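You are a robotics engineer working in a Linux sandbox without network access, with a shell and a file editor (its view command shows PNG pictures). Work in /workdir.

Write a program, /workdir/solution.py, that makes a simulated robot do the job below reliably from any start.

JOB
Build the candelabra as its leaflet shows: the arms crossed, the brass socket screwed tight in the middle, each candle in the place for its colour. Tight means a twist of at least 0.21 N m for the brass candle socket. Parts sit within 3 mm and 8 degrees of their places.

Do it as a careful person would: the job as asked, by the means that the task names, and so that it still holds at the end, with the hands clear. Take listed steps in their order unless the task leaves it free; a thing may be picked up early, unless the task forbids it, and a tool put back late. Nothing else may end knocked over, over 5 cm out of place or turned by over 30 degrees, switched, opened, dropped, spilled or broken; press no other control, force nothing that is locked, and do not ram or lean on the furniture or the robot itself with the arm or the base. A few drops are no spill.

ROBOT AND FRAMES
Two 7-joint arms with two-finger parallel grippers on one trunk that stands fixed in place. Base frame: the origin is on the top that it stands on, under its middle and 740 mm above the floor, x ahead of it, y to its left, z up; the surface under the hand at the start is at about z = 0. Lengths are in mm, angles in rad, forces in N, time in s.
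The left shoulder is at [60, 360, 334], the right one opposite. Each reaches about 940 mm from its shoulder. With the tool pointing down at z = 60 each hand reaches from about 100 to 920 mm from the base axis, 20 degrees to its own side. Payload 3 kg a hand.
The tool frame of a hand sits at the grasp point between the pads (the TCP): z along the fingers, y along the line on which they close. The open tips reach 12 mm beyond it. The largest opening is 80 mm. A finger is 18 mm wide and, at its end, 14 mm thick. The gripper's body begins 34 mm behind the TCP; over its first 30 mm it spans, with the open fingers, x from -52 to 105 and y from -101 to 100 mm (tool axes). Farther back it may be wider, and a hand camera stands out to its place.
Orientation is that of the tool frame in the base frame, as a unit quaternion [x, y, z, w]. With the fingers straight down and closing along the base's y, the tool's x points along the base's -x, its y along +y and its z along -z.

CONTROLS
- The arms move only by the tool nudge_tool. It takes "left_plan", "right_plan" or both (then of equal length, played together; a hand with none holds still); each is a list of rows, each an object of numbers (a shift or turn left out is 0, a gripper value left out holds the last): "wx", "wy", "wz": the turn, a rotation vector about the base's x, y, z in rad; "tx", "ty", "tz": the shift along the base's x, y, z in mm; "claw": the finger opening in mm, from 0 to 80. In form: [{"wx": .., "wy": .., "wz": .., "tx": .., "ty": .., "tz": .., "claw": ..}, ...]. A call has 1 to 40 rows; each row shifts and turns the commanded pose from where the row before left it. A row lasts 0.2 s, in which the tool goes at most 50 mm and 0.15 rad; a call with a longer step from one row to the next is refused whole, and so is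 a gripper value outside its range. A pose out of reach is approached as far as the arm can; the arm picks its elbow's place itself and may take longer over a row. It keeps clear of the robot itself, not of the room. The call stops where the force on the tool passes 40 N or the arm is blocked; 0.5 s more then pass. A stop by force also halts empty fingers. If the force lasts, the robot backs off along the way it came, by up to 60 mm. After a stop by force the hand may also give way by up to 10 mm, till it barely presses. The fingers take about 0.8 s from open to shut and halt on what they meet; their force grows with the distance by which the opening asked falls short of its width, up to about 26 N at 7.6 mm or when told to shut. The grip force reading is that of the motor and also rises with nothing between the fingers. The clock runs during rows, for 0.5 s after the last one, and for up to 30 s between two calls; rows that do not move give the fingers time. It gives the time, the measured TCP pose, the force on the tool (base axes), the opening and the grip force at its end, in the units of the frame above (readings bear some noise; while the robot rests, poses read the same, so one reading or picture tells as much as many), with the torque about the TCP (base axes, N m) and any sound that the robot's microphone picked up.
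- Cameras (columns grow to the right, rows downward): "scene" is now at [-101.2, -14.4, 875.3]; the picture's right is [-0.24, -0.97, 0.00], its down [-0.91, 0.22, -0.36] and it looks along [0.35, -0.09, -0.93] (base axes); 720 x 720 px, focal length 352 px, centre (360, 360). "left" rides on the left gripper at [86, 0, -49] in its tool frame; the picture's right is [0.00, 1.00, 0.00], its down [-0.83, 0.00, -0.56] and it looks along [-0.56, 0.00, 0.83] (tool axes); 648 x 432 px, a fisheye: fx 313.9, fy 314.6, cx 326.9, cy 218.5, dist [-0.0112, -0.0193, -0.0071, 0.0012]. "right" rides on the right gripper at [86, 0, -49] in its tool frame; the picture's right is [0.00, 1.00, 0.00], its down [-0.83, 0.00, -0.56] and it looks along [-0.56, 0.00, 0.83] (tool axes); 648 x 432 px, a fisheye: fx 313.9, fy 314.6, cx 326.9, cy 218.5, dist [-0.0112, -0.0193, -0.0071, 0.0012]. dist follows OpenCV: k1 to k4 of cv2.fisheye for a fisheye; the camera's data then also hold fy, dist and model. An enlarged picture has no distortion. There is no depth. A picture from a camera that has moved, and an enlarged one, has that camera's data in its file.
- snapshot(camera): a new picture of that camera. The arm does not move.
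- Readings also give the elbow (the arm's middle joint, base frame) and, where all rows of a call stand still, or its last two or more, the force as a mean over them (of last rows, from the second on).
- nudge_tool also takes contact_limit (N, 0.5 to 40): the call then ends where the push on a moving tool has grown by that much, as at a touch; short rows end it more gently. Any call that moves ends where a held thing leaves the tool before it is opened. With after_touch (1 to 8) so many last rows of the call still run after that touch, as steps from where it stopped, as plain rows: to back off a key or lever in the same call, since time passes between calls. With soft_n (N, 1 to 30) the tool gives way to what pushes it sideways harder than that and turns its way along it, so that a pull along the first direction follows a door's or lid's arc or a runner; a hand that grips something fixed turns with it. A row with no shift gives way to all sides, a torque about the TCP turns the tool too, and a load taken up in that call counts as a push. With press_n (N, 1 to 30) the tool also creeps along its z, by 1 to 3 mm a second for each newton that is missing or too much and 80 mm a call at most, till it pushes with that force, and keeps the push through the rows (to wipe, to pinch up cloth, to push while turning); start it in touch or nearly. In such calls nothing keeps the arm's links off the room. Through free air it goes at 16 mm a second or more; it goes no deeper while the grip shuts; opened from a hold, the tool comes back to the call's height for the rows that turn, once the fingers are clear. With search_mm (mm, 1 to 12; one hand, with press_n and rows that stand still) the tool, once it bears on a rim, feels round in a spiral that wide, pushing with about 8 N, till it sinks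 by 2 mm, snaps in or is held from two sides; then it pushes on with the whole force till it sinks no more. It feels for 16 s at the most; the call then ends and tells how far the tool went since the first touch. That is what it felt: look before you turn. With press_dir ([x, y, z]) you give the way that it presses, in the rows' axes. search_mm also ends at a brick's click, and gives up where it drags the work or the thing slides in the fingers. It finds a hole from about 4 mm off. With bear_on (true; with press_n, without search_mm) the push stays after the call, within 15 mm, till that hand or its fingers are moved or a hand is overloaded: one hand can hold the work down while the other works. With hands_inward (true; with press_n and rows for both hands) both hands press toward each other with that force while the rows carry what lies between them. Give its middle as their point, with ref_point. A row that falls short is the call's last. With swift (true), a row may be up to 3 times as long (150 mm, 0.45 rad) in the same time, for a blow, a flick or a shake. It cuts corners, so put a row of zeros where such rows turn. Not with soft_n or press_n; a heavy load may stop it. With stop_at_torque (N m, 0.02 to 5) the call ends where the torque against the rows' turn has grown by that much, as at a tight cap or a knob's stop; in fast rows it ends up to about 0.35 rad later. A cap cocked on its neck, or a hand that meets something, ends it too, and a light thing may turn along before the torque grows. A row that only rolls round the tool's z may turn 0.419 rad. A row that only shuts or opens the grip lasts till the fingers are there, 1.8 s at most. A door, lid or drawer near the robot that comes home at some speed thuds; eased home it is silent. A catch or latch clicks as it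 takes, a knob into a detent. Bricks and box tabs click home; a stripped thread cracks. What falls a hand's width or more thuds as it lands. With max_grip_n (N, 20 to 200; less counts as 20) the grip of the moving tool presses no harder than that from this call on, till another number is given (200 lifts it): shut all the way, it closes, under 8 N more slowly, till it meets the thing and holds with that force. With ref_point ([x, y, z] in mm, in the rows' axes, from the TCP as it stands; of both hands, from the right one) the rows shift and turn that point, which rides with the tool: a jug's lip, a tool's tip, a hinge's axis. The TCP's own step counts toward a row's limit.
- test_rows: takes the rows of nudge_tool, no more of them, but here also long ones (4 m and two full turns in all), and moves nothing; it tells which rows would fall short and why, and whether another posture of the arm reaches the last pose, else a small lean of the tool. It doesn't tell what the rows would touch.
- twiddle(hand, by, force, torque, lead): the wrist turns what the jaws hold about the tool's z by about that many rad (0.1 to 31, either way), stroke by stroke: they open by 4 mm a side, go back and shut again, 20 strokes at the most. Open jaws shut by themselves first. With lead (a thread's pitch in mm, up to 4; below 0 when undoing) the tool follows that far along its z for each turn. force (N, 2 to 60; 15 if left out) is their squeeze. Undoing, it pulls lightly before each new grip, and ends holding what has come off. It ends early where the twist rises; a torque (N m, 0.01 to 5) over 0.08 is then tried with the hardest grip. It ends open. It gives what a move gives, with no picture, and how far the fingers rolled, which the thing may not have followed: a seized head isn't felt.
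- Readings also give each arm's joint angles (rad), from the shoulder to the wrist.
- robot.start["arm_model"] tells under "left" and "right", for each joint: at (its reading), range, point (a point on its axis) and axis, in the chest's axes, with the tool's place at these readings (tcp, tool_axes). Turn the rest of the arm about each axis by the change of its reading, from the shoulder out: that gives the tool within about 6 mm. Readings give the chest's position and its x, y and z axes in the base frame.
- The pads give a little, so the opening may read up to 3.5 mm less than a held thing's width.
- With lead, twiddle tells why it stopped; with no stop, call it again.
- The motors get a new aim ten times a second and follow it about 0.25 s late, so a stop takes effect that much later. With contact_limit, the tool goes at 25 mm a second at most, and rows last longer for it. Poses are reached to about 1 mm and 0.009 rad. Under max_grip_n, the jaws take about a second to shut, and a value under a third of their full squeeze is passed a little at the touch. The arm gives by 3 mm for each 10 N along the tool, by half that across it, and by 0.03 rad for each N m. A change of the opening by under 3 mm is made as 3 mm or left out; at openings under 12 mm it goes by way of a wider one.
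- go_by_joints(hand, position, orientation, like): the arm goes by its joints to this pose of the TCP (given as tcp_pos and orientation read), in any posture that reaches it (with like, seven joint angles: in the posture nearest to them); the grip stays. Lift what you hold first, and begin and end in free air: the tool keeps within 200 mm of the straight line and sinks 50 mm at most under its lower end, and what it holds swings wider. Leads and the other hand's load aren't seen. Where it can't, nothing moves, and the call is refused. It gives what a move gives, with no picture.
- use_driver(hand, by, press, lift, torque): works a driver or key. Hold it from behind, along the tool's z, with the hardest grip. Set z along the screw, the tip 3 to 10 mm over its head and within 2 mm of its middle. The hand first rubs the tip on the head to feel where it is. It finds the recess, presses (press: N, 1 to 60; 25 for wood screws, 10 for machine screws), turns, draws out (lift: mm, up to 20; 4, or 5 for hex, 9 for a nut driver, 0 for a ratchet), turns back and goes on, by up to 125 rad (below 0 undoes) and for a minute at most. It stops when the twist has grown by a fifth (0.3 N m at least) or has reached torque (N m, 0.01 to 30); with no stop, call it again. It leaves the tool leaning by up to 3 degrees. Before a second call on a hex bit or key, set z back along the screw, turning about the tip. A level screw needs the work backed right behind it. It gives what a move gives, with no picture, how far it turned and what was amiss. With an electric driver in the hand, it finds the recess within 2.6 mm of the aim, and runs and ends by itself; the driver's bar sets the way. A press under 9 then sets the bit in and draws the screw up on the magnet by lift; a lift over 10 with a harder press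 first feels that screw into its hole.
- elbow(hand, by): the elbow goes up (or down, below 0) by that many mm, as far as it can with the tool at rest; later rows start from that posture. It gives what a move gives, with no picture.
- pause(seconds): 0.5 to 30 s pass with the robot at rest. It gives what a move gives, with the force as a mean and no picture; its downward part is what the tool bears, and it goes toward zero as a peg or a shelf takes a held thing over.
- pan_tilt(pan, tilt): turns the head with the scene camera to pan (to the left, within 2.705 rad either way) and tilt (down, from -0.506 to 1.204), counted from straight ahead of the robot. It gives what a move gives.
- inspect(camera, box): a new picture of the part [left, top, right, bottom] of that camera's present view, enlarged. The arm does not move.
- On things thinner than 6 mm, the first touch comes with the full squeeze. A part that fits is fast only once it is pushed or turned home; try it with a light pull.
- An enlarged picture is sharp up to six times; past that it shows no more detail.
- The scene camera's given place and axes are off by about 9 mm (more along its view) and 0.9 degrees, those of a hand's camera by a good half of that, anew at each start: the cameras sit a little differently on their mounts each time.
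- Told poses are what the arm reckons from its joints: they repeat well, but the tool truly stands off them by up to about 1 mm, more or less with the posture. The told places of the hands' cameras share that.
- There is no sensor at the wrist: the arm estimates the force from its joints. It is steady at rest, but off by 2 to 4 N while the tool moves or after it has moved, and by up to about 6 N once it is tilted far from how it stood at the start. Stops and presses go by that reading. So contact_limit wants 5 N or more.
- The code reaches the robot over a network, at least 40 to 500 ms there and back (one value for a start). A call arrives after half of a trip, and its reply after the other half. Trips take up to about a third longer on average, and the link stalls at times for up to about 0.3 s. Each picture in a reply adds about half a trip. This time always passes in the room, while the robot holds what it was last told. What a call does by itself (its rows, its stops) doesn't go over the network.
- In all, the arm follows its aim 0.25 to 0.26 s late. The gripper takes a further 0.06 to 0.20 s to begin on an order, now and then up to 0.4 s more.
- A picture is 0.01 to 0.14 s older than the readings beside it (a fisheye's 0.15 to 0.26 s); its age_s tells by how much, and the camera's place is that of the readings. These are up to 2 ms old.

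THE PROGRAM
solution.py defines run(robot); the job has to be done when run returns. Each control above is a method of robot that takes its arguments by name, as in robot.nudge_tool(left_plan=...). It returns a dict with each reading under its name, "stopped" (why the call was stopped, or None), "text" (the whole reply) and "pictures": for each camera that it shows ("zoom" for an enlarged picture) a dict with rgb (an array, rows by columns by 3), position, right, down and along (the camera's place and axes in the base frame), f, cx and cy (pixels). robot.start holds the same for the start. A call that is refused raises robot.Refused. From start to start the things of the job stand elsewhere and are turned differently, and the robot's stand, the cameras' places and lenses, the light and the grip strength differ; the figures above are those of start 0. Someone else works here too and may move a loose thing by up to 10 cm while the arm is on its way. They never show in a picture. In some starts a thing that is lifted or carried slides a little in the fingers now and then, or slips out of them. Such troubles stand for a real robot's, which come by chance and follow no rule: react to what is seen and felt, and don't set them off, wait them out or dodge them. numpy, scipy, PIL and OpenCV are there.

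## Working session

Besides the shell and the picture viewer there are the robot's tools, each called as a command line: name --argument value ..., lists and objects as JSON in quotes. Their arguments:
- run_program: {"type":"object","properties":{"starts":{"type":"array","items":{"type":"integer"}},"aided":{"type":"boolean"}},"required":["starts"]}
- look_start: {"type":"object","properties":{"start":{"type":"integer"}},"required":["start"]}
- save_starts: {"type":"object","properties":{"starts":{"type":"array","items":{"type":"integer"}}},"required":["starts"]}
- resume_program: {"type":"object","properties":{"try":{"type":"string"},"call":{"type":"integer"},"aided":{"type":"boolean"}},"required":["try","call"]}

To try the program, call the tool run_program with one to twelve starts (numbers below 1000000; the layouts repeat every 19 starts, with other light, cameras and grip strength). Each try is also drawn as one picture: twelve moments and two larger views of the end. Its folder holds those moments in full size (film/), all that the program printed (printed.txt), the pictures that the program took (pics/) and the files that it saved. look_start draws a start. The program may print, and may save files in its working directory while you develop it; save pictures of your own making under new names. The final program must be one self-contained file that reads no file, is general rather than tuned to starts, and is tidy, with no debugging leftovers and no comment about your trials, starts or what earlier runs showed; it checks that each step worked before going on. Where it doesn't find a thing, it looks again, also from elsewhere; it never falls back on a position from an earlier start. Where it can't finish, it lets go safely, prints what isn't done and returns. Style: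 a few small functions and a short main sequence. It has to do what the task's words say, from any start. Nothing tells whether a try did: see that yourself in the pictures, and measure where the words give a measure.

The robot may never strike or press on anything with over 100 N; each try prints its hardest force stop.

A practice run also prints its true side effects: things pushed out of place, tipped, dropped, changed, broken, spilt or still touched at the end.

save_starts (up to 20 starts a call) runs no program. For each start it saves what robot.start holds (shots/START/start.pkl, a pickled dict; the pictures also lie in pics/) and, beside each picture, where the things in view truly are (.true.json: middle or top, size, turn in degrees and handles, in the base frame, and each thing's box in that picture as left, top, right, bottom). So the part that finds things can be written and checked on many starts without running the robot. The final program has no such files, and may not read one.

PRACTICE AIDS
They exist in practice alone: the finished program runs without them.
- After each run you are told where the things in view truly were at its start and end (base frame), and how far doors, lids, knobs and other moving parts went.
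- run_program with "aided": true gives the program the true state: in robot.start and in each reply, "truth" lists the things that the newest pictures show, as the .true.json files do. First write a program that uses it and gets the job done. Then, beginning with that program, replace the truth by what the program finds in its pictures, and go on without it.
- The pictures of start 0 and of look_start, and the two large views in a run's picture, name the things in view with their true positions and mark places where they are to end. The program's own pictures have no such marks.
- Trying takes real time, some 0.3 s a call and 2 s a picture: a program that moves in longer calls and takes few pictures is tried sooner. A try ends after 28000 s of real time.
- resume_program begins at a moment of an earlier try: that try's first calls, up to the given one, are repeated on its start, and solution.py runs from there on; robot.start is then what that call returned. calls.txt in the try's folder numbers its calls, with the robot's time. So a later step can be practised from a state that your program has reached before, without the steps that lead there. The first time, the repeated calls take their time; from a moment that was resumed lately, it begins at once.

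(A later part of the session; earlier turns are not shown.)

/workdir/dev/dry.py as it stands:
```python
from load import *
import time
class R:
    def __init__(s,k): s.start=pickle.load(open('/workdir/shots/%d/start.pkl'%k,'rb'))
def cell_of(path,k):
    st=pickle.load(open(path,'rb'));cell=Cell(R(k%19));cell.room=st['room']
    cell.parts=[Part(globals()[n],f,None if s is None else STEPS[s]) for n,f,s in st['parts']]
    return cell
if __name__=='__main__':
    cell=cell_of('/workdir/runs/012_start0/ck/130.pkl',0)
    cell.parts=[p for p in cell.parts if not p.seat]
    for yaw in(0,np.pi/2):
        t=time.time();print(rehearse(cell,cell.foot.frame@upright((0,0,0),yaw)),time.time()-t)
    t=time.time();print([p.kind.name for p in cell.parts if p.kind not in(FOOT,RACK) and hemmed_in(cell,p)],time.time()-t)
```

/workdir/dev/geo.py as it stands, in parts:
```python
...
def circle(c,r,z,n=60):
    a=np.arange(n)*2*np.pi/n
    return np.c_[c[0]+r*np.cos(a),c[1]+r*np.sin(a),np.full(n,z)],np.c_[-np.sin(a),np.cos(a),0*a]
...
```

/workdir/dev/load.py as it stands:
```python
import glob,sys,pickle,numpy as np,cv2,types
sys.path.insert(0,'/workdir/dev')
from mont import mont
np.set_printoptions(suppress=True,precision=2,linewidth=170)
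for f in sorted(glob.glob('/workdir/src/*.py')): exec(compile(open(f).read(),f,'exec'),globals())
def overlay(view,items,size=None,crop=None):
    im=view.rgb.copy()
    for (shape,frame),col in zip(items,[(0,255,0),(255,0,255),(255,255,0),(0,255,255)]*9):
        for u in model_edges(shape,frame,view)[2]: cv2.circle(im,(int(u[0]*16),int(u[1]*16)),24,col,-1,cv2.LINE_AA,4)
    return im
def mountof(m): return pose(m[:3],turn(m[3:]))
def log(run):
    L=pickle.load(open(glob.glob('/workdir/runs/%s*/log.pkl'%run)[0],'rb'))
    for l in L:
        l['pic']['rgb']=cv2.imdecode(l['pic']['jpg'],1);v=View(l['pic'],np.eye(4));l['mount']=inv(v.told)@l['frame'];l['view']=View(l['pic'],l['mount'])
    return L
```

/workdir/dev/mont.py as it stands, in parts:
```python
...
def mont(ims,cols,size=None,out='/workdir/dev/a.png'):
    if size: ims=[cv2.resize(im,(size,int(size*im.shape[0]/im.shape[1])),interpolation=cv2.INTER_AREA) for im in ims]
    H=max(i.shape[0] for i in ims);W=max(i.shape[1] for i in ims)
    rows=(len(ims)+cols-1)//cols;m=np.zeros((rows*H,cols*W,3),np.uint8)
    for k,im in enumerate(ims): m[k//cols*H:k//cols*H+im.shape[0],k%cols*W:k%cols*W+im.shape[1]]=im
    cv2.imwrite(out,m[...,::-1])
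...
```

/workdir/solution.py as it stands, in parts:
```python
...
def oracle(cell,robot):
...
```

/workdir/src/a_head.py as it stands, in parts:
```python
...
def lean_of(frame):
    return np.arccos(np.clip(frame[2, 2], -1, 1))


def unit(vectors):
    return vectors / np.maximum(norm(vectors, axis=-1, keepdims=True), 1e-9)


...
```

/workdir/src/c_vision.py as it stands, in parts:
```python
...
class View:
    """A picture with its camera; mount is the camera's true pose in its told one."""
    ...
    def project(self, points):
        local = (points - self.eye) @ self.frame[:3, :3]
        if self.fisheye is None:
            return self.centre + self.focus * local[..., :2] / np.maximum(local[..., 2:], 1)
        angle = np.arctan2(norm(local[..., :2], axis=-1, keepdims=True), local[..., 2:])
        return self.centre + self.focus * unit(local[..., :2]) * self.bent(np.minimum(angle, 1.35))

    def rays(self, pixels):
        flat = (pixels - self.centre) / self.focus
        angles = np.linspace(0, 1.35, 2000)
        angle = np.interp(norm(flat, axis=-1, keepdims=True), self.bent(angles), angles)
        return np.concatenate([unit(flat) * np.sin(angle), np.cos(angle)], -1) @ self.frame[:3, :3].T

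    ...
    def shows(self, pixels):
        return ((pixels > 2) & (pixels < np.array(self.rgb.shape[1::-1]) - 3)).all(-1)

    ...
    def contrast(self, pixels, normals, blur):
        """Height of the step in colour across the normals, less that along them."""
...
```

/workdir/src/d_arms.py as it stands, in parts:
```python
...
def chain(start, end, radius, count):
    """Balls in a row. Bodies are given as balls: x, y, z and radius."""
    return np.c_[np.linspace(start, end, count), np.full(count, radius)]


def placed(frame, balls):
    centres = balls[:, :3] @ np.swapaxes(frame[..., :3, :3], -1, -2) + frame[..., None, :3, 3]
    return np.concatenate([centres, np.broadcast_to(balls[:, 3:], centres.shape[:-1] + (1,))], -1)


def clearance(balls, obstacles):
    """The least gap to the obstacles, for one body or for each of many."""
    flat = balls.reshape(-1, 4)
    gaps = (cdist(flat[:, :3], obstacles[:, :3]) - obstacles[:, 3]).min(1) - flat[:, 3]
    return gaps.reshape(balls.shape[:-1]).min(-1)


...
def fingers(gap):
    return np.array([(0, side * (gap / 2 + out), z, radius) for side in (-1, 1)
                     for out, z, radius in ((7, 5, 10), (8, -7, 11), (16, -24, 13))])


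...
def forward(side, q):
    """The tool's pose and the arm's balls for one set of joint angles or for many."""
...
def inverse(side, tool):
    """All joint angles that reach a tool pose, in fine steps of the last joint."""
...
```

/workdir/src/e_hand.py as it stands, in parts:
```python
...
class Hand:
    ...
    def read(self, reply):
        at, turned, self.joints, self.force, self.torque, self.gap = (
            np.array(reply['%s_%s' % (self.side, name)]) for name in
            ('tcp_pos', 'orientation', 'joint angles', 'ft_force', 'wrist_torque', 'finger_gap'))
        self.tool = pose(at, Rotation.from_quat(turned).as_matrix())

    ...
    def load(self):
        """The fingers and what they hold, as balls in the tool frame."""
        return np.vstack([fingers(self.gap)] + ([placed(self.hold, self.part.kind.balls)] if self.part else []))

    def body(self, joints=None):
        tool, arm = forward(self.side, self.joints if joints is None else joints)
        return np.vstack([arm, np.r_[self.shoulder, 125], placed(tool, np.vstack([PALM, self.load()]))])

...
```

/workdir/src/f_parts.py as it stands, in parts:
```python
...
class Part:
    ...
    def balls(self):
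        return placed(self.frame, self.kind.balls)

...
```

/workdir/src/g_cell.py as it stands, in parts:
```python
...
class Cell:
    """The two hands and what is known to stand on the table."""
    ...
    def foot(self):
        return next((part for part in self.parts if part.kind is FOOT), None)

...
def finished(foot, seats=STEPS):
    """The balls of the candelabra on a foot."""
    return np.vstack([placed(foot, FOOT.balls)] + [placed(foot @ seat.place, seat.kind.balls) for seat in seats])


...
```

```bash
cd /workdir; cat > dev/t12.py <<'EOF'
import re,numpy as np
np.set_printoptions(suppress=True,precision=2,linewidth=200)
res={p:[] for p in range(4)}
for s in (0,2):
    L=open(f'/workdir/runs/016_start{s}/log.txt').read().split('\n');i=0
    while i<len(L):
        if 'go_by' in L[i] and 'nudge' in L[i+1] and ', 250.0]' in L[i]:
            T=np.array(eval(re.search(r'position=(\[.*?\])',L[i]).group(1)))
            P=[np.array(eval(re.search(r'-> (\[.*?\])',l).group(1)))[:2]-T[:2] for l in L[i+1:i+18] if 'nudge' in l]
            if len(P)==17:
                res[0].append(P[1:3]);res[1].append(P[4:7]);res[2].append(P[8:11]);res[3].append(P[12:17])
        i+=1
for p,E in res.items():
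    E=np.array(E);n=np.linalg.norm(E,axis=2);print(p,len(E),'rms',np.sqrt((n**2).mean(0)),'max',n.max(0));print(n.T[-2:])
EOF
python dev/t12.py; python - <<'EOF'
import pickle,collections,re
D=pickle.load(open('/workdir/runs/016_start1/oracle.pkl','rb'))+pickle.load(open('/workdir/runs/016_start3/oracle.pkl','rb'))
print(len(D));c=collections.Counter(re.sub(r'-?[\d.]+','#',t) for _,_,t in D)
for t,n in c.most_common(14): print(n,t[:330].replace('\n',' | '))
EOF
```

```text
0 12 rms [0.46 0.4 ] max [1.08 0.82]
[[0.64 0.48 0.17 0.24 0.09 0.41 0.1  0.21 0.17 0.37 0.46 1.08]
 [0.14 0.2  0.53 0.25 0.22 0.49 0.5  0.29 0.4  0.09 0.21 0.82]]
1 12 rms [0.47 0.51 0.55] max [0.74 0.91 1.03]
[[0.36 0.39 0.26 0.62 0.42 0.46 0.74 0.16 0.41 0.91 0.35 0.51]
 [0.41 0.68 0.26 0.57 0.5  0.19 0.79 0.21 0.34 1.03 0.06 0.63]]
2 12 rms [0.56 0.44 0.39] max [0.99 0.67 0.63]
[[0.54 0.67 0.47 0.41 0.27 0.24 0.49 0.45 0.36 0.37 0.42 0.39]
 [0.22 0.27 0.11 0.44 0.5  0.26 0.61 0.45 0.2  0.4  0.63 0.19]]
3 12 rms [0.44 0.49 0.41 0.53 0.47] max [0.63 0.75 0.77 0.99 0.86]
[[0.2  0.63 0.59 0.18 0.33 0.99 0.25 0.29 0.06 0.62 0.56 0.74]
 [0.2  0.86 0.56 0.13 0.21 0.77 0.44 0.16 0.09 0.14 0.34 0.76]]
2323
925 every row is in reach
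570 right hand would fall short: row # (row #: the arm would meet the robot's body; short by # mm and # rad; another posture of the arm reaches the last pose)
377 right hand would fall short: row # (row #: joint #, # at its end (# is at the shoulder); short by # mm and # rad; another posture of the arm reaches the last pose)
166 right hand would fall short: row # (row #: the arm would meet the robot's body; short by # mm and # rad; no clear posture reaches the last pose from here; it does with the tool turned by [#, #, #] rad about the base axes)
115 right hand would fall short: row # (row #: joint #, # at its end (# is at the shoulder); short by # mm and # rad; no clear posture reaches the last pose from here; it does with the tool turned by [#, #, #] rad about the base axes)
97 right hand would fall short: row # (row #: joint # at its end (# is at the shoulder); short by # mm and # rad; another posture of the arm reaches the last pose)
20 right hand would fall short: row # (row #: joint # at its end (# is at the shoulder); short by # mm and # rad; no clear posture reaches the last pose from here; it does with the tool turned by [#, #, #] rad about the base axes)
20 right hand would fall short: row # (row #: the arm would meet the other arm; short by # mm and # rad; no clear posture reaches the last pose from here; it does with the tool turned by [#, #, #] rad about the base axes)
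20 right hand would fall short: row # (row #: the arm would meet the other arm; short by # mm and # rad; another posture of the arm reaches the last pose)
6 right hand would fall short: row # (row #: joint #, # at its end (# is at the shoulder); short by # mm and # rad; no clear posture reaches the last pose from here)
5 right hand would fall short: row # (row #: the arm would meet the robot's body; short by # mm and # rad; no clear posture reaches the last pose from here)
2 right hand would fall short: row # (row #: joint #, #, # at its end (# is at the shoulder); short by # mm and # rad; no clear posture reaches the last pose from here; it does with the tool turned by [#, #, #] rad about the base axes)
```

```bash
cd /workdir/dev; cat > t13.py <<'EOF'
from dry import *
D=pickle.load(open('/workdir/runs/016_start1/oracle.pkl','rb'))+pickle.load(open('/workdir/runs/016_start3/oracle.pkl','rb'))
cell=Cell(R(1));other=cell.hands[1].body(PARKED)
bad=np.array(['no clear posture' in t for _,_,t in D])
P=np.array([T[:3,3] for T,_,_ in D]);C=np.array([(60,-360),(60,360),(0,0)])
def feats(T):
    q=inverse('right',T);tool,arm=forward('right',q);ok=arm[:,0,2]>330;q,arm=q[ok],arm[ok]
    hand=placed(T,np.vstack([PALM,fingers(80)]))
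    col=np.vstack([chain((60,-360,30),(60,-360,250),76,12)]);sh=np.array([(60,-360,334,0.)]);mast=chain((0,0,20),(0,0,800),42,40)
    F=[]
    for o in (col,sh,mast,other,np.vstack([chain((60,360,30),(60,360,250),76,12)])):
        F.append(np.c_[clearance(arm[:,1:2],o),clearance(arm[:,2:4],o),clearance(arm[:,4:7],o),np.full(len(q),clearance(hand[len(PALM)-3:len(PALM)],o)),np.full(len(q),clearance(hand[:len(PALM)-3],o))])
    return q,np.stack(F,1)
X=[feats(T) for T,_,_ in D];pickle.dump((X,bad,P),open('feat.pkl','wb'))
zone=cdist(P[:,:2],C).argmin(1)
for z in range(3): print(z,(zone==z).sum(),bad[zone==z].sum())
EOF
python t13.py; cat > t14.py <<'EOF'
import pickle,numpy as np
np.set_printoptions(suppress=True,precision=0,linewidth=200)
X,bad,P=pickle.load(open('feat.pkl','rb'))
F=np.concatenate([f.reshape(len(f),-1) for q,f in X]);Q=np.concatenate([q for q,f in X]);idx=np.cumsum([0]+[len(q) for q,f in X])[:-1]
F=np.c_[F,(3.037-Q[:,3])*100]
def pred(th): return np.maximum.reduceat((F-th).min(1),idx)>0
def loss(th):
    p=pred(th);return 4*(p&bad).sum()+(~p&~bad).sum()
th=np.zeros(F.shape[1])+3
for it in range(4):
    for k in range(len(th)):
        c=np.arange(-20,150,3.);l=[]
        for v in c: t=th.copy();t[k]=v;l.append(loss(t))
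        l=np.array(l);th[k]=c[l==l.min()].min() if it<3 else c[l==l.min()].max()
    p=pred(th);print(loss(th),(p&bad).sum(),(~p&~bad).sum())
    if it>1: print('rows col,sh,mast,other,othercol; cols wrist,wside,fore,j7,palm');print(th[:-1].reshape(5,5),th[-1])
EOF
python t14.py
```

```text
0 1086 207
1 327 75
2 910 52
516 15 456
263 24 167
242 25 142
rows col,sh,mast,other,othercol; cols wrist,wside,fore,j7,palm
[[ 91. -20. -20.  37.  28.]
 [-20. -20. -20. 106. -20.]
 [-20. -20. -20. -20. -20.]
 [ 70.  31. -20.  19.  13.]
 [-20. -20. -20. -20.  25.]] -20.0
242 25 142
rows col,sh,mast,other,othercol; cols wrist,wside,fore,j7,palm
[[ 91.  37.  76.  37.  28.]
 [148. 112. 142. 106.  97.]
 [ 34. -14.   7.   1.   1.]
 [ 70.  37.  97.  22.  13.]
 [ 85.  64. 148.  13.  25.]] 4.0
```

```bash
cd /workdir/dev; cat > t15.py <<'EOF'
from dry import *
D=pickle.load(open('/workdir/runs/016_start1/oracle.pkl','rb'))+pickle.load(open('/workdir/runs/016_start3/oracle.pkl','rb'))
bad=np.array(['no clear posture' in t for _,_,t in D])
Fs=[]
for T,_,_ in D:
    q=inverse('right',T);tool,arm=forward('right',q);ok=arm[:,0,2]>330;q,arm=q[ok],arm[ok];hand=placed(T,PALM);f=[]
    for y in(-360,360):
        col=chain((60,y,30),(60,y,334),76,9)
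        f+=[clearance(arm[:,1:2],col),np.full(len(q),clearance(hand[-3:],col)),np.full(len(q),clearance(hand[:-3],col))]
    Fs.append(np.array(f).T)
F=np.concatenate(Fs);idx=np.cumsum([0]+[len(f) for f in Fs])[:-1]
def room(th): return np.maximum.reduceat((F-th).min(1),idx)
def loss(th):
    p=room(th)>0;return 2*(p&bad).sum()+(~p&~bad).sum()
th=np.array([90,30,25,90,30,25.])
for it in range(3):
    for k in range(6):
        c=np.arange(-20,150,2.);l=[]
        for v in c: t=th.copy();t[k]=v;l.append(loss(t))
        l=np.array(l);th[k]=np.median(c[l==l.min()])
print(th,loss(th))
for th in (th,np.array([90,32,32,90,32,32])):
    r=room(th)
    for a,b in zip([-99,-30,-20,-10,0,10,20,30,50],[-30,-20,-10,0,10,20,30,50,999]):
        m=(r>a)&(r<=b);print(a,b,m.sum(),bad[m].sum())
for i in np.where(bad&(r>20))[0]:
    T=D[i][0];print(T[:3,3],'tilt %.2f'%(np.pi-lean_of(T)),D[i][1],D[i][2][42:90])
EOF
python t15.py
```

```text
[94. 30. 24. 20. 11. 26.] 208
-99 -30 0 0
-30 -20 35 34
-20 -10 171 147
-10 0 171 98
0 10 177 20
10 20 225 12
20 30 208 13
30 50 400 9
50 999 936 1
-99 -30 2 2
-30 -20 167 144
-20 -10 162 111
-10 0 167 37
0 10 209 12
10 20 211 15
20 30 199 8
30 50 370 5
50 999 836 0
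[ -75.79 -207.93   64.  ] tilt 0.25 [ 2.14  0.34  0.48  2.69  2.51 -0.45 -2.97]  joint 2, 4 at its end (1 is at the shoulder); s
[290.42 332.25 200.  ] tilt 0.00 [ 0.97  0.73  0.37  1.38 -0.28  1.08  0.49]  the arm would meet the other arm; short by 12.0
[178.26 211.43 200.  ] tilt 0.00 [ 1.38  0.27 -0.01  2.08  0.01  0.8  -1.15]  the arm would meet the other arm; short by 8.0 
[-43.08 161.   200.  ] tilt 0.70 [-0.17 -0.68  2.01  2.02 -0.01  1.14 -1.11]  the arm would meet the robot's body; short by 2
[290.5 370.1 200. ] tilt 0.00 [ 0.83  0.99  0.76  1.09 -0.64  1.28 -2.55]  the arm would meet the robot's body; short by 1
[-38.18 140.09 120.  ] tilt 0.50 [-0.39 -0.56  2.26  2.18  0.01  0.88 -1.01]  the arm would meet the robot's body; short by 2
[287.33 344.14 120.  ] tilt 0.00 [ 0.77  1.    0.72  1.31 -0.68  1.08 -2.69]  the arm would meet the other arm; short by 154.
[-14.59 116.    64.  ] tilt 0.70 [ 2.49  0.62 -0.6   2.13 -0.24  0.96 -0.71]  the arm would meet the robot's body; short by 2
[232.75 290.07 200.  ] tilt 0.00 [ 1.    0.54  0.36  1.69 -0.23  0.95 -1.35]  the arm would meet the other arm; short by 10.0
[189.78 180.07 200.  ] tilt 0.00 [ 1.31  0.2   0.02  2.18 -0.01  0.76 -1.81]  the arm would meet the other arm; short by 11.0
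[ -72.87 -191.43   64.  ] tilt 0.00 [ 1.74  0.21  0.71  2.8   2.5  -0.23 -3.17]  the arm would meet the robot's body; short by 3
[194.78 227.32 200.  ] tilt 0.00 [ 1.33  0.32  0.02  2.   -0.01  0.82 -0.43]  the arm would meet the other arm; short by 9.0 
[219.21 231.58 200.  ] tilt 0.00 [ 0.7   0.43  0.65  1.95 -0.34  0.87 -3.29]  the arm would meet the robot's body; short by 4
```

```bash
cd /workdir/dev; cat > t16.py <<'EOF'
from dry import *
import sys
def plot(cell,size=1.0):
    im=np.full((int(800*size),int(1500*size),3),255,np.uint8)
    f=lambda p:(int((750-p[1])*size),int((720-p[0])*size))
    for b in cell.room[cell.room[:,3]<1000]: cv2.circle(im,f(b),int(b[3]*size),(200,200,200) if b[2]>120 else (120,120,120),1)
    for b in finished(cell.foot.frame): cv2.circle(im,f(b),int(b[3]*size),(255,200,200),1)
    for p in cell.parts:
        for b in p.balls(): cv2.circle(im,f(b),int(b[3]*size),tuple(int(min(255,c*450)) for c in p.kind.tint),-1)
    return im
if __name__=='__main__':
    ims=[]
    for a in sys.argv[1:]:
        path=sorted(glob.glob('/workdir/runs/%s/ck/*.pkl'%a))[0];k=int(a.split('start')[1]);cell=cell_of(path,k)
        im=plot(cell,.5);cv2.putText(im,str(k),(5,25),0,.9,(0,0,0),2);ims.append(im)
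        print(k,[(p.kind.name,p.frame[:2,3],round(np.arctan2(p.frame[1,2],p.frame[0,2]),2)) for p in cell.parts if p.kind is BRASS_SOCKET])
    mont(ims,2)
EOF
python t16.py 015_start{2,5,6,9,11,16}
```

```text
2 [('brass socket', array([300.3 , 379.94]), np.float64(-3.06))]
5 [('brass socket', array([345.61, 338.8 ]), np.float64(-0.91))]
6 [('brass socket', array([533.31, -25.2 ]), np.float64(-0.53))]
9 [('brass socket', array([251.56, 241.17]), np.float64(-2.81))]
11 [('brass socket', array([584.25, 282.42]), np.float64(-1.73))]
16 [('brass socket', array([505.56, 217.48]), np.float64(-0.69))]
```

View /workdir/dev/a.png

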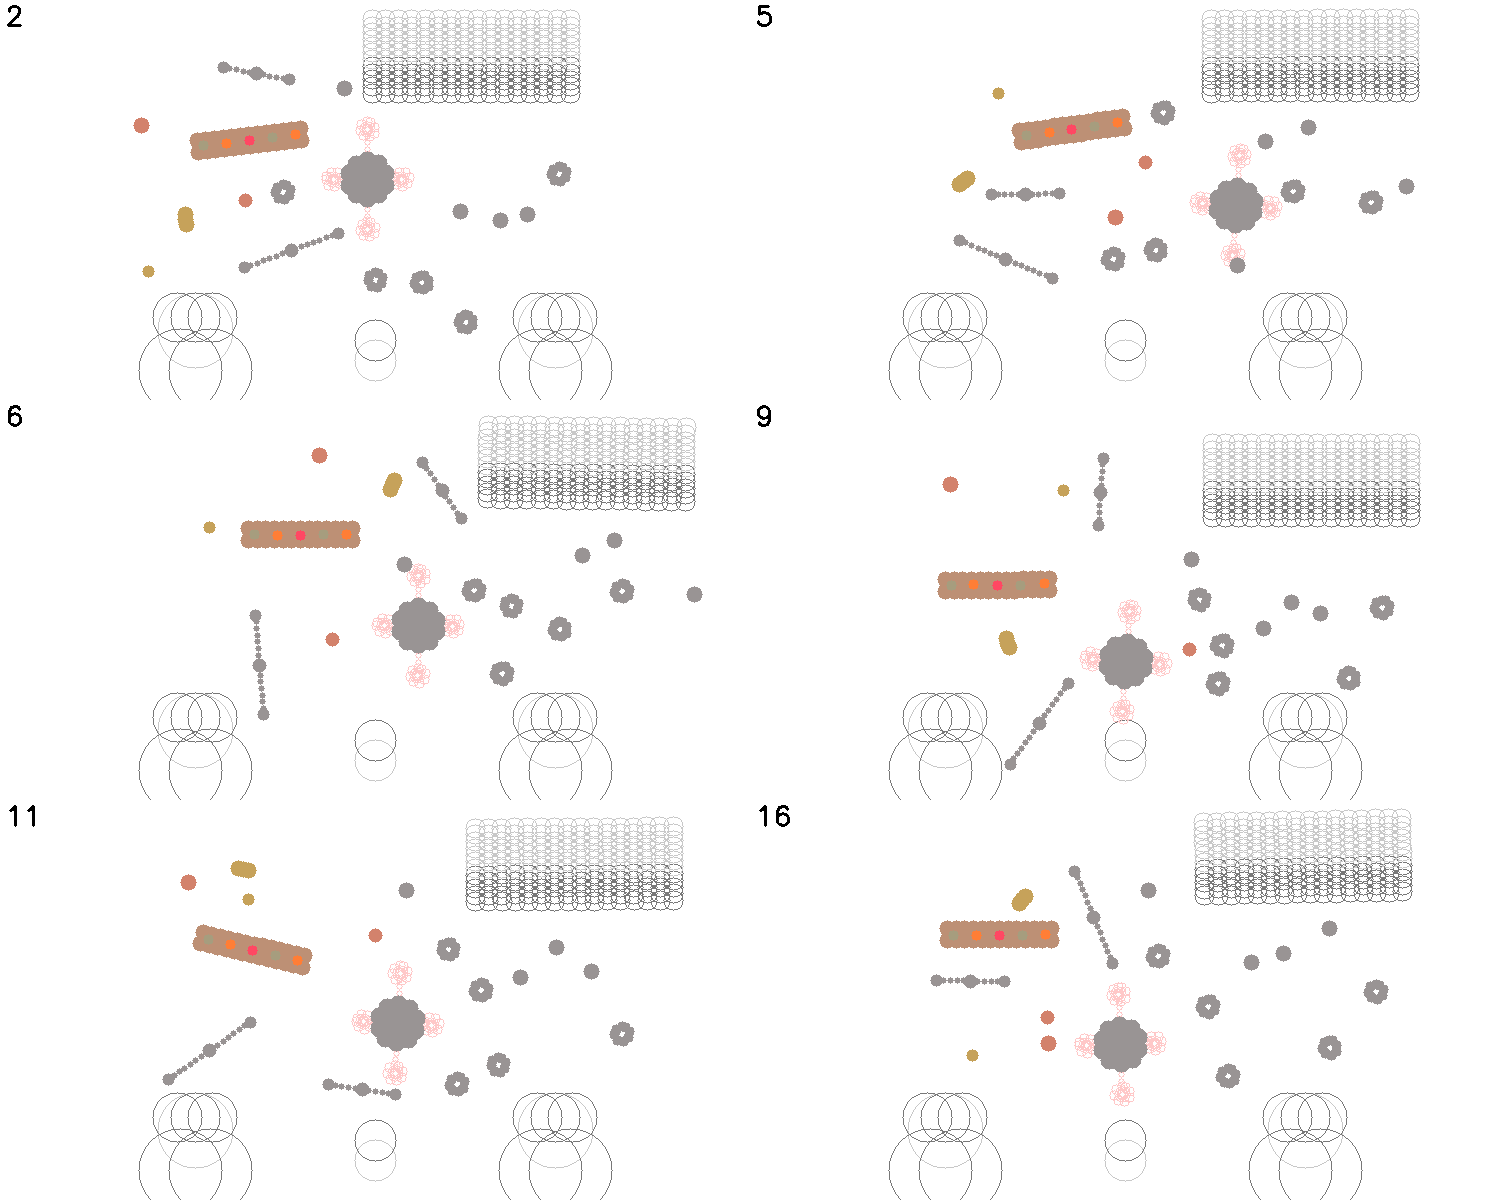

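```bash
cd /workdir/dev; grep find_leaflet ../runs/015_start11/log.txt | cut -c1-150; ls ../runs/015_start11/pics | head -8; cat > t17.py <<'EOF'
from dry import *
import json
cell=cell_of(glob.glob('/workdir/runs/015_start11/ck/*.pkl')[0],11);st=pickle.load(open(glob.glob('/workdir/runs/015_start11/ck/*.pkl')[0],'rb'))
wall=cell.room[cell.room[:,3]>1e5][0];X=wall[0]-wall[3];print(X)
ims=[]
for f in sorted(glob.glob('/workdir/runs/015_start11/pics/*_left.json'))[:40]:
    d=json.load(open(f));
    if 'position' not in d: print(d.keys());break
    d['rgb']=cv2.imread(f[:-4]+'png')[...,::-1].copy();v=View(d,st['hands'][1]['mount'])
    print(f[-14:],v.eye,v.frame[:3,2])
    im=cv2.resize(v.rgb,None,fx=1.2,fy=1.2)
    for x,c in((X,(255,0,0)),(X+50,(0,255,0)),(X+100,(255,255,0))):
        for u in v.project(np.array([(x,y,0) for y in range(-700,700,25)])): cv2.circle(im,(int(u[0]*1.2),int(u[1]*1.2)),1,c,-1)
    ims.append(im)
mont(ims[:4],2)
EOF
python t17.py
```

```text
   6    7.8|    fit find_leaflet peg pic 6 [ 495.55 -400.36   -1.59] yaw 0.018 lean 0.002 moved [135.55  79.64  -1.59] seen 0.80
  67   87.6|    fit find_leaflet peg pic 67 [ 495.64 -399.38    0.32] yaw 0.008 lean 0.001 moved [135.64  80.62   0.32] seen 0.80
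000_left.json
000_left.png
000_right.json
000_right.png
000_scene.json
000_scene.png
007_right.json
007_right.png
670.6352657936513
/000_left.json [521.97 246.89 381.89] [ 0.56 -0.01 -0.83]
/027_left.json [295.03 254.38 454.06] [ 0.21 -0.1  -0.97]
/112_left.json [294.19 254.39 453.34] [ 0.22 -0.11 -0.97]
/167_left.json [294.44 254.48 454.07] [ 0.21 -0.1  -0.97]
/180_left.json [295.14 254.71 453.94] [ 0.21 -0.11 -0.97]
/192_left.json [223.69 449.61 454.37] [ 0.21  0.1  -0.97]
/195_left.json [128.54 237.65 453.84] [ 0.11 -0.22 -0.97]
/227_left.json [304.39 131.29 453.46] [ 0.19  0.14 -0.97]
/241_left.json [295.14 254.89 453.66] [ 0.21 -0.11 -0.97]
/252_left.json [223.5  449.2  454.67] [ 0.21  0.1  -0.97]
/255_left.json [129.5  237.66 453.72] [ 0.1  -0.22 -0.97]
/287_left.json [303.67 131.37 453.43] [ 0.19  0.14 -0.97]
/300_left.json [295.13 254.27 453.78] [ 0.21 -0.1  -0.97]
/311_left.json [223.19 449.5  453.96] [ 0.21  0.1  -0.97]
/314_left.json [128.76 237.61 453.88] [ 0.11 -0.21 -0.97]
/345_left.json [303.87 130.69 453.43] [ 0.19  0.14 -0.97]
```

View /workdir/dev/a.png

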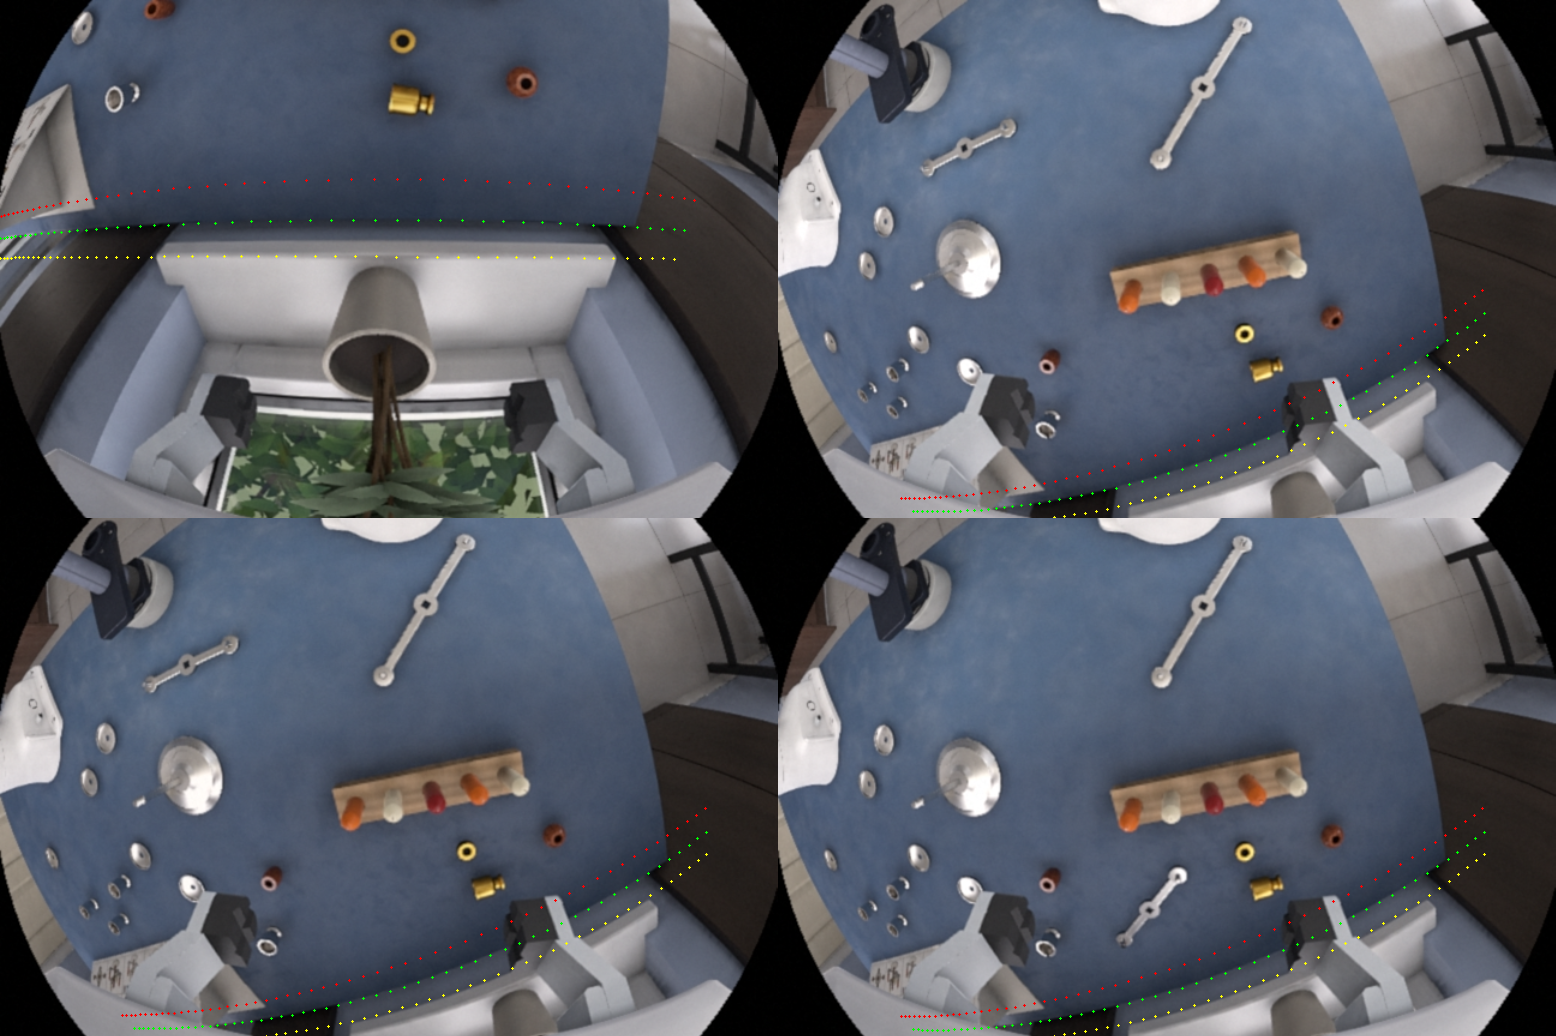

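```bash
cd /workdir/dev; cat > t18.py <<'EOF'
from dry import *
import json
st=pickle.load(open(glob.glob('/workdir/runs/015_start11/ck/*.pkl')[0],'rb'))
def V(n):
    f='/workdir/runs/015_start11/pics/%s_left.json'%n;d=json.load(open(f));d['rgb']=cv2.imread(f[:-4]+'png');return View(d,st['hands'][1]['mount'])
a,b=V('000'),V('027')
def tri(p,q):
    r,s=a.rays(np.array(p)/1.2),b.rays((np.array(q)-(778,0))/1.2);t=np.linalg.lstsq(np.c_[r,-s],b.eye-a.eye,rcond=None)[0];print(a.eye+t[0]*r,b.eye+t[1]*s)
tri((615,258),(1436,398));tri((607,244),(1429,384));tri((637,225),(1446,343));tri((590,289),(1411,428));tri((93,207),(1043,490))
EOF
python t18.py
```

```text
[698.26 463.62 110.38] [699.45 467.36 114.14]
[704.78 475.91  72.91] [705.69 478.97  75.71]
[710.62 561.46  12.46] [710.58 561.34  12.33]
[710.35 421.95 142.86] [705.42 412.12 131.77]
[ 682.14 -185.64    3.59] [ 682.41 -186.34    4.5 ]
```

```bash
cd /workdir/dev; cat > t19.py <<'EOF'
from dry import *
import json
for k in (11,16,9):
    ck=glob.glob('/workdir/runs/015_start%d/ck/*.pkl'%k)[0];st=pickle.load(open(ck,'rb'));room=st['room'];w=room[room[:,3]>1e5][0];X=w[0]-w[3]-175
    face=room[-192:];Y=face[:,1].mean()
    views=[]
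    for f in sorted(glob.glob('/workdir/runs/015_start%d/pics/*_left.json'%k))[:8]:
        d=json.load(open(f));d['rgb']=cv2.imread(f[:-4]+'png')[...,::-1].copy();views.append(View(d,st['hands'][1]['mount']))
    xs,zs=np.arange(170,260,1.),np.arange(40,180,1.);S=np.zeros((len(xs),len(zs)))
    ys=Y+400+np.linspace(130,440,40)
    for v in views:
        P=np.stack(np.meshgrid(X+xs,zs,ys,indexing='ij'),-1)[...,[0,2,1]].reshape(-1,len(ys),3)
        u=v.project(P);t=unit(v.project(P+(0,1,0))-u);c=v.contrast(u,t[...,::-1]*(1,-1),0.8)
        S+=((c/(c+15))*v.shows(u)).mean(1).reshape(S.shape)
    out=[]
    for n in range(3):
        i,j=np.unravel_index(S.argmax(),S.shape);out.append((xs[i],zs[j],round(S[i,j]/len(views),2)));S[max(i-8,0):i+8,max(j-12,0):j+12]=0
    print(k,round(X),round(Y),[tuple(map(float,o)) for o in out])
EOF
python t19.py
```

```text
11 496 -399 [(214.0, 63.0, 0.53), (222.0, 54.0, 0.49), (188.0, 108.0, 0.49)]
16 510 -356 [(204.0, 59.0, 0.49), (195.0, 68.0, 0.47), (212.0, 51.0, 0.43)]
9 463 -372 [(200.0, 59.0, 0.46), (208.0, 51.0, 0.45), (191.0, 67.0, 0.44)]
```

```bash
cd /workdir/dev; cat > t20.py <<'EOF'
from dry import *
import json
for run in ['015_start%d'%k for k in (2,5,6,9,11,16)]:
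    ck=glob.glob('/workdir/runs/%s/ck/*.pkl'%run)[0];st=pickle.load(open(ck,'rb'));room=st['room'];w=room[room[:,3]>1e5][0];X=w[0]-w[3]-175
    face=room[-192:];Y=face[:,1].mean();print(run,round(X),round(Y))
    for h,side in enumerate(SIDES):
      for f in sorted(glob.glob('/workdir/runs/%s/pics/*_%s.json'%(run,side)))[:3]:
        d=json.load(open(f));d['rgb']=cv2.imread(f[:-4]+'png')[...,::-1].copy();v=View(d,st['hands'][h]['mount'])
        xs=np.arange(170,330,1.);ys=Y+np.linspace(240,900,60)
        P=np.stack(np.meshgrid(X+xs,ys,[0],indexing='ij'),-1).reshape(-1,len(ys),3)
        u=v.project(P);t=unit(v.project(P+(0,1,0))-u);c=v.contrast(u,t[...,::-1]*(1,-1),0.8)
        S=((c/(c+8))*v.shows(u)).mean(1);pk=[(int(xs[i]),round(float(S[i]),2)) for i in range(1,len(xs)-1) if S[i]>=max(S[max(i-4,0):i+5]) and S[i]>0.2]
        print('   ',f[-14:-5],v.eye.round(),pk)
EOF
python t20.py
```

```text
015_start2 511 -192
    000_right [500. -90. 347.] [(205, 0.35), (220, 0.3), (244, 0.6), (266, 0.59)]
    007_right [ 295. -254.  456.] [(203, 0.25)]
    011_right [ 295. -254.  456.] [(202, 0.26)]
    /000_left [476. 373. 301.] [(205, 0.55), (219, 0.32), (260, 0.75), (292, 0.66)]
    /030_left [299. 248. 439.] [(204, 0.5), (265, 0.55), (296, 0.56), (303, 0.57)]
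    /109_left [300. 248. 439.] [(204, 0.51), (265, 0.55), (304, 0.58)]
015_start5 513 -371
    000_right [ 523. -306.  393.] [(203, 0.29), (219, 0.29), (230, 0.58), (246, 0.56), (322, 0.21)]
    007_right [ 298. -252.  446.] [(202, 0.57), (260, 0.25)]
    011_right [ 298. -252.  446.] [(202, 0.55), (260, 0.24)]
    /000_left [446. 177. 320.] [(203, 0.54), (217, 0.34), (260, 0.74), (291, 0.68), (300, 0.7)]
    /106_left [296. 243. 438.] [(200, 0.49), (262, 0.54), (292, 0.43)]
    /115_left [232. 443. 439.] [(208, 0.5), (223, 0.22), (281, 0.55), (319, 0.5)]
015_start6 497 -423
    000_right [ 423. -382.  287.] [(218, 0.42), (293, 0.54), (316, 0.26)]
    010_right [ 300. -252.  429.] [(220, 0.7), (282, 0.21)]
    013_right [ 300. -252.  429.] [(220, 0.7), (282, 0.22)]
    /000_left [433. 116. 399.] [(220, 0.51), (234, 0.3), (264, 0.68), (288, 0.71)]
    /107_left [297. 249. 456.] [(219, 0.44), (235, 0.25), (278, 0.55), (307, 0.43)]
    /234_left [296. 249. 457.] [(218, 0.46), (236, 0.22), (277, 0.52), (307, 0.42)]
015_start9 463 -372
    000_right [ 472. -205.  382.] [(204, 0.43), (220, 0.51), (234, 0.65), (252, 0.63)]
    007_right [ 305. -247.  442.] [(206, 0.6), (221, 0.23), (258, 0.65), (281, 0.34)]
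    011_right [ 305. -247.  442.] [(206, 0.58), (258, 0.63), (283, 0.34)]
    /000_left [454. 342. 299.] [(204, 0.59), (216, 0.25), (251, 0.69), (279, 0.64)]
    /028_left [293. 244. 449.] [(202, 0.45), (254, 0.51), (282, 0.53)]
    /111_left [293. 244. 449.] [(203, 0.47), (255, 0.51), (283, 0.52)]
015_start11 496 -399
    000_right [ 396. -217.  380.] [(221, 0.69), (276, 0.56), (304, 0.47)]
    007_right [ 299. -251.  451.] [(221, 0.6), (238, 0.25), (279, 0.26)]
    011_right [ 299. -251.  451.] [(220, 0.6), (238, 0.24), (279, 0.26)]
    /000_left [522. 247. 382.] [(221, 0.45), (236, 0.52), (251, 0.7), (274, 0.6)]
    /027_left [295. 254. 454.] [(220, 0.59), (237, 0.26), (278, 0.53), (309, 0.54)]
    /112_left [294. 254. 453.] [(220, 0.55), (237, 0.21), (281, 0.52), (310, 0.53)]
015_start16 510 -356
    000_right [ 579. -184.  374.] [(204, 0.33), (223, 0.66), (236, 0.56)]
    007_right [ 299. -252.  455.] [(205, 0.37)]
    011_right [ 299. -252.  455.] [(205, 0.38)]
    /000_left [516. 347. 309.] [(208, 0.58), (221, 0.37), (250, 0.75), (275, 0.67)]
    /029_left [295. 245. 443.] [(206, 0.52), (269, 0.55), (299, 0.51)]
    1064_left [294. 245. 443.] [(206, 0.54), (269, 0.55), (302, 0.54)]
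```

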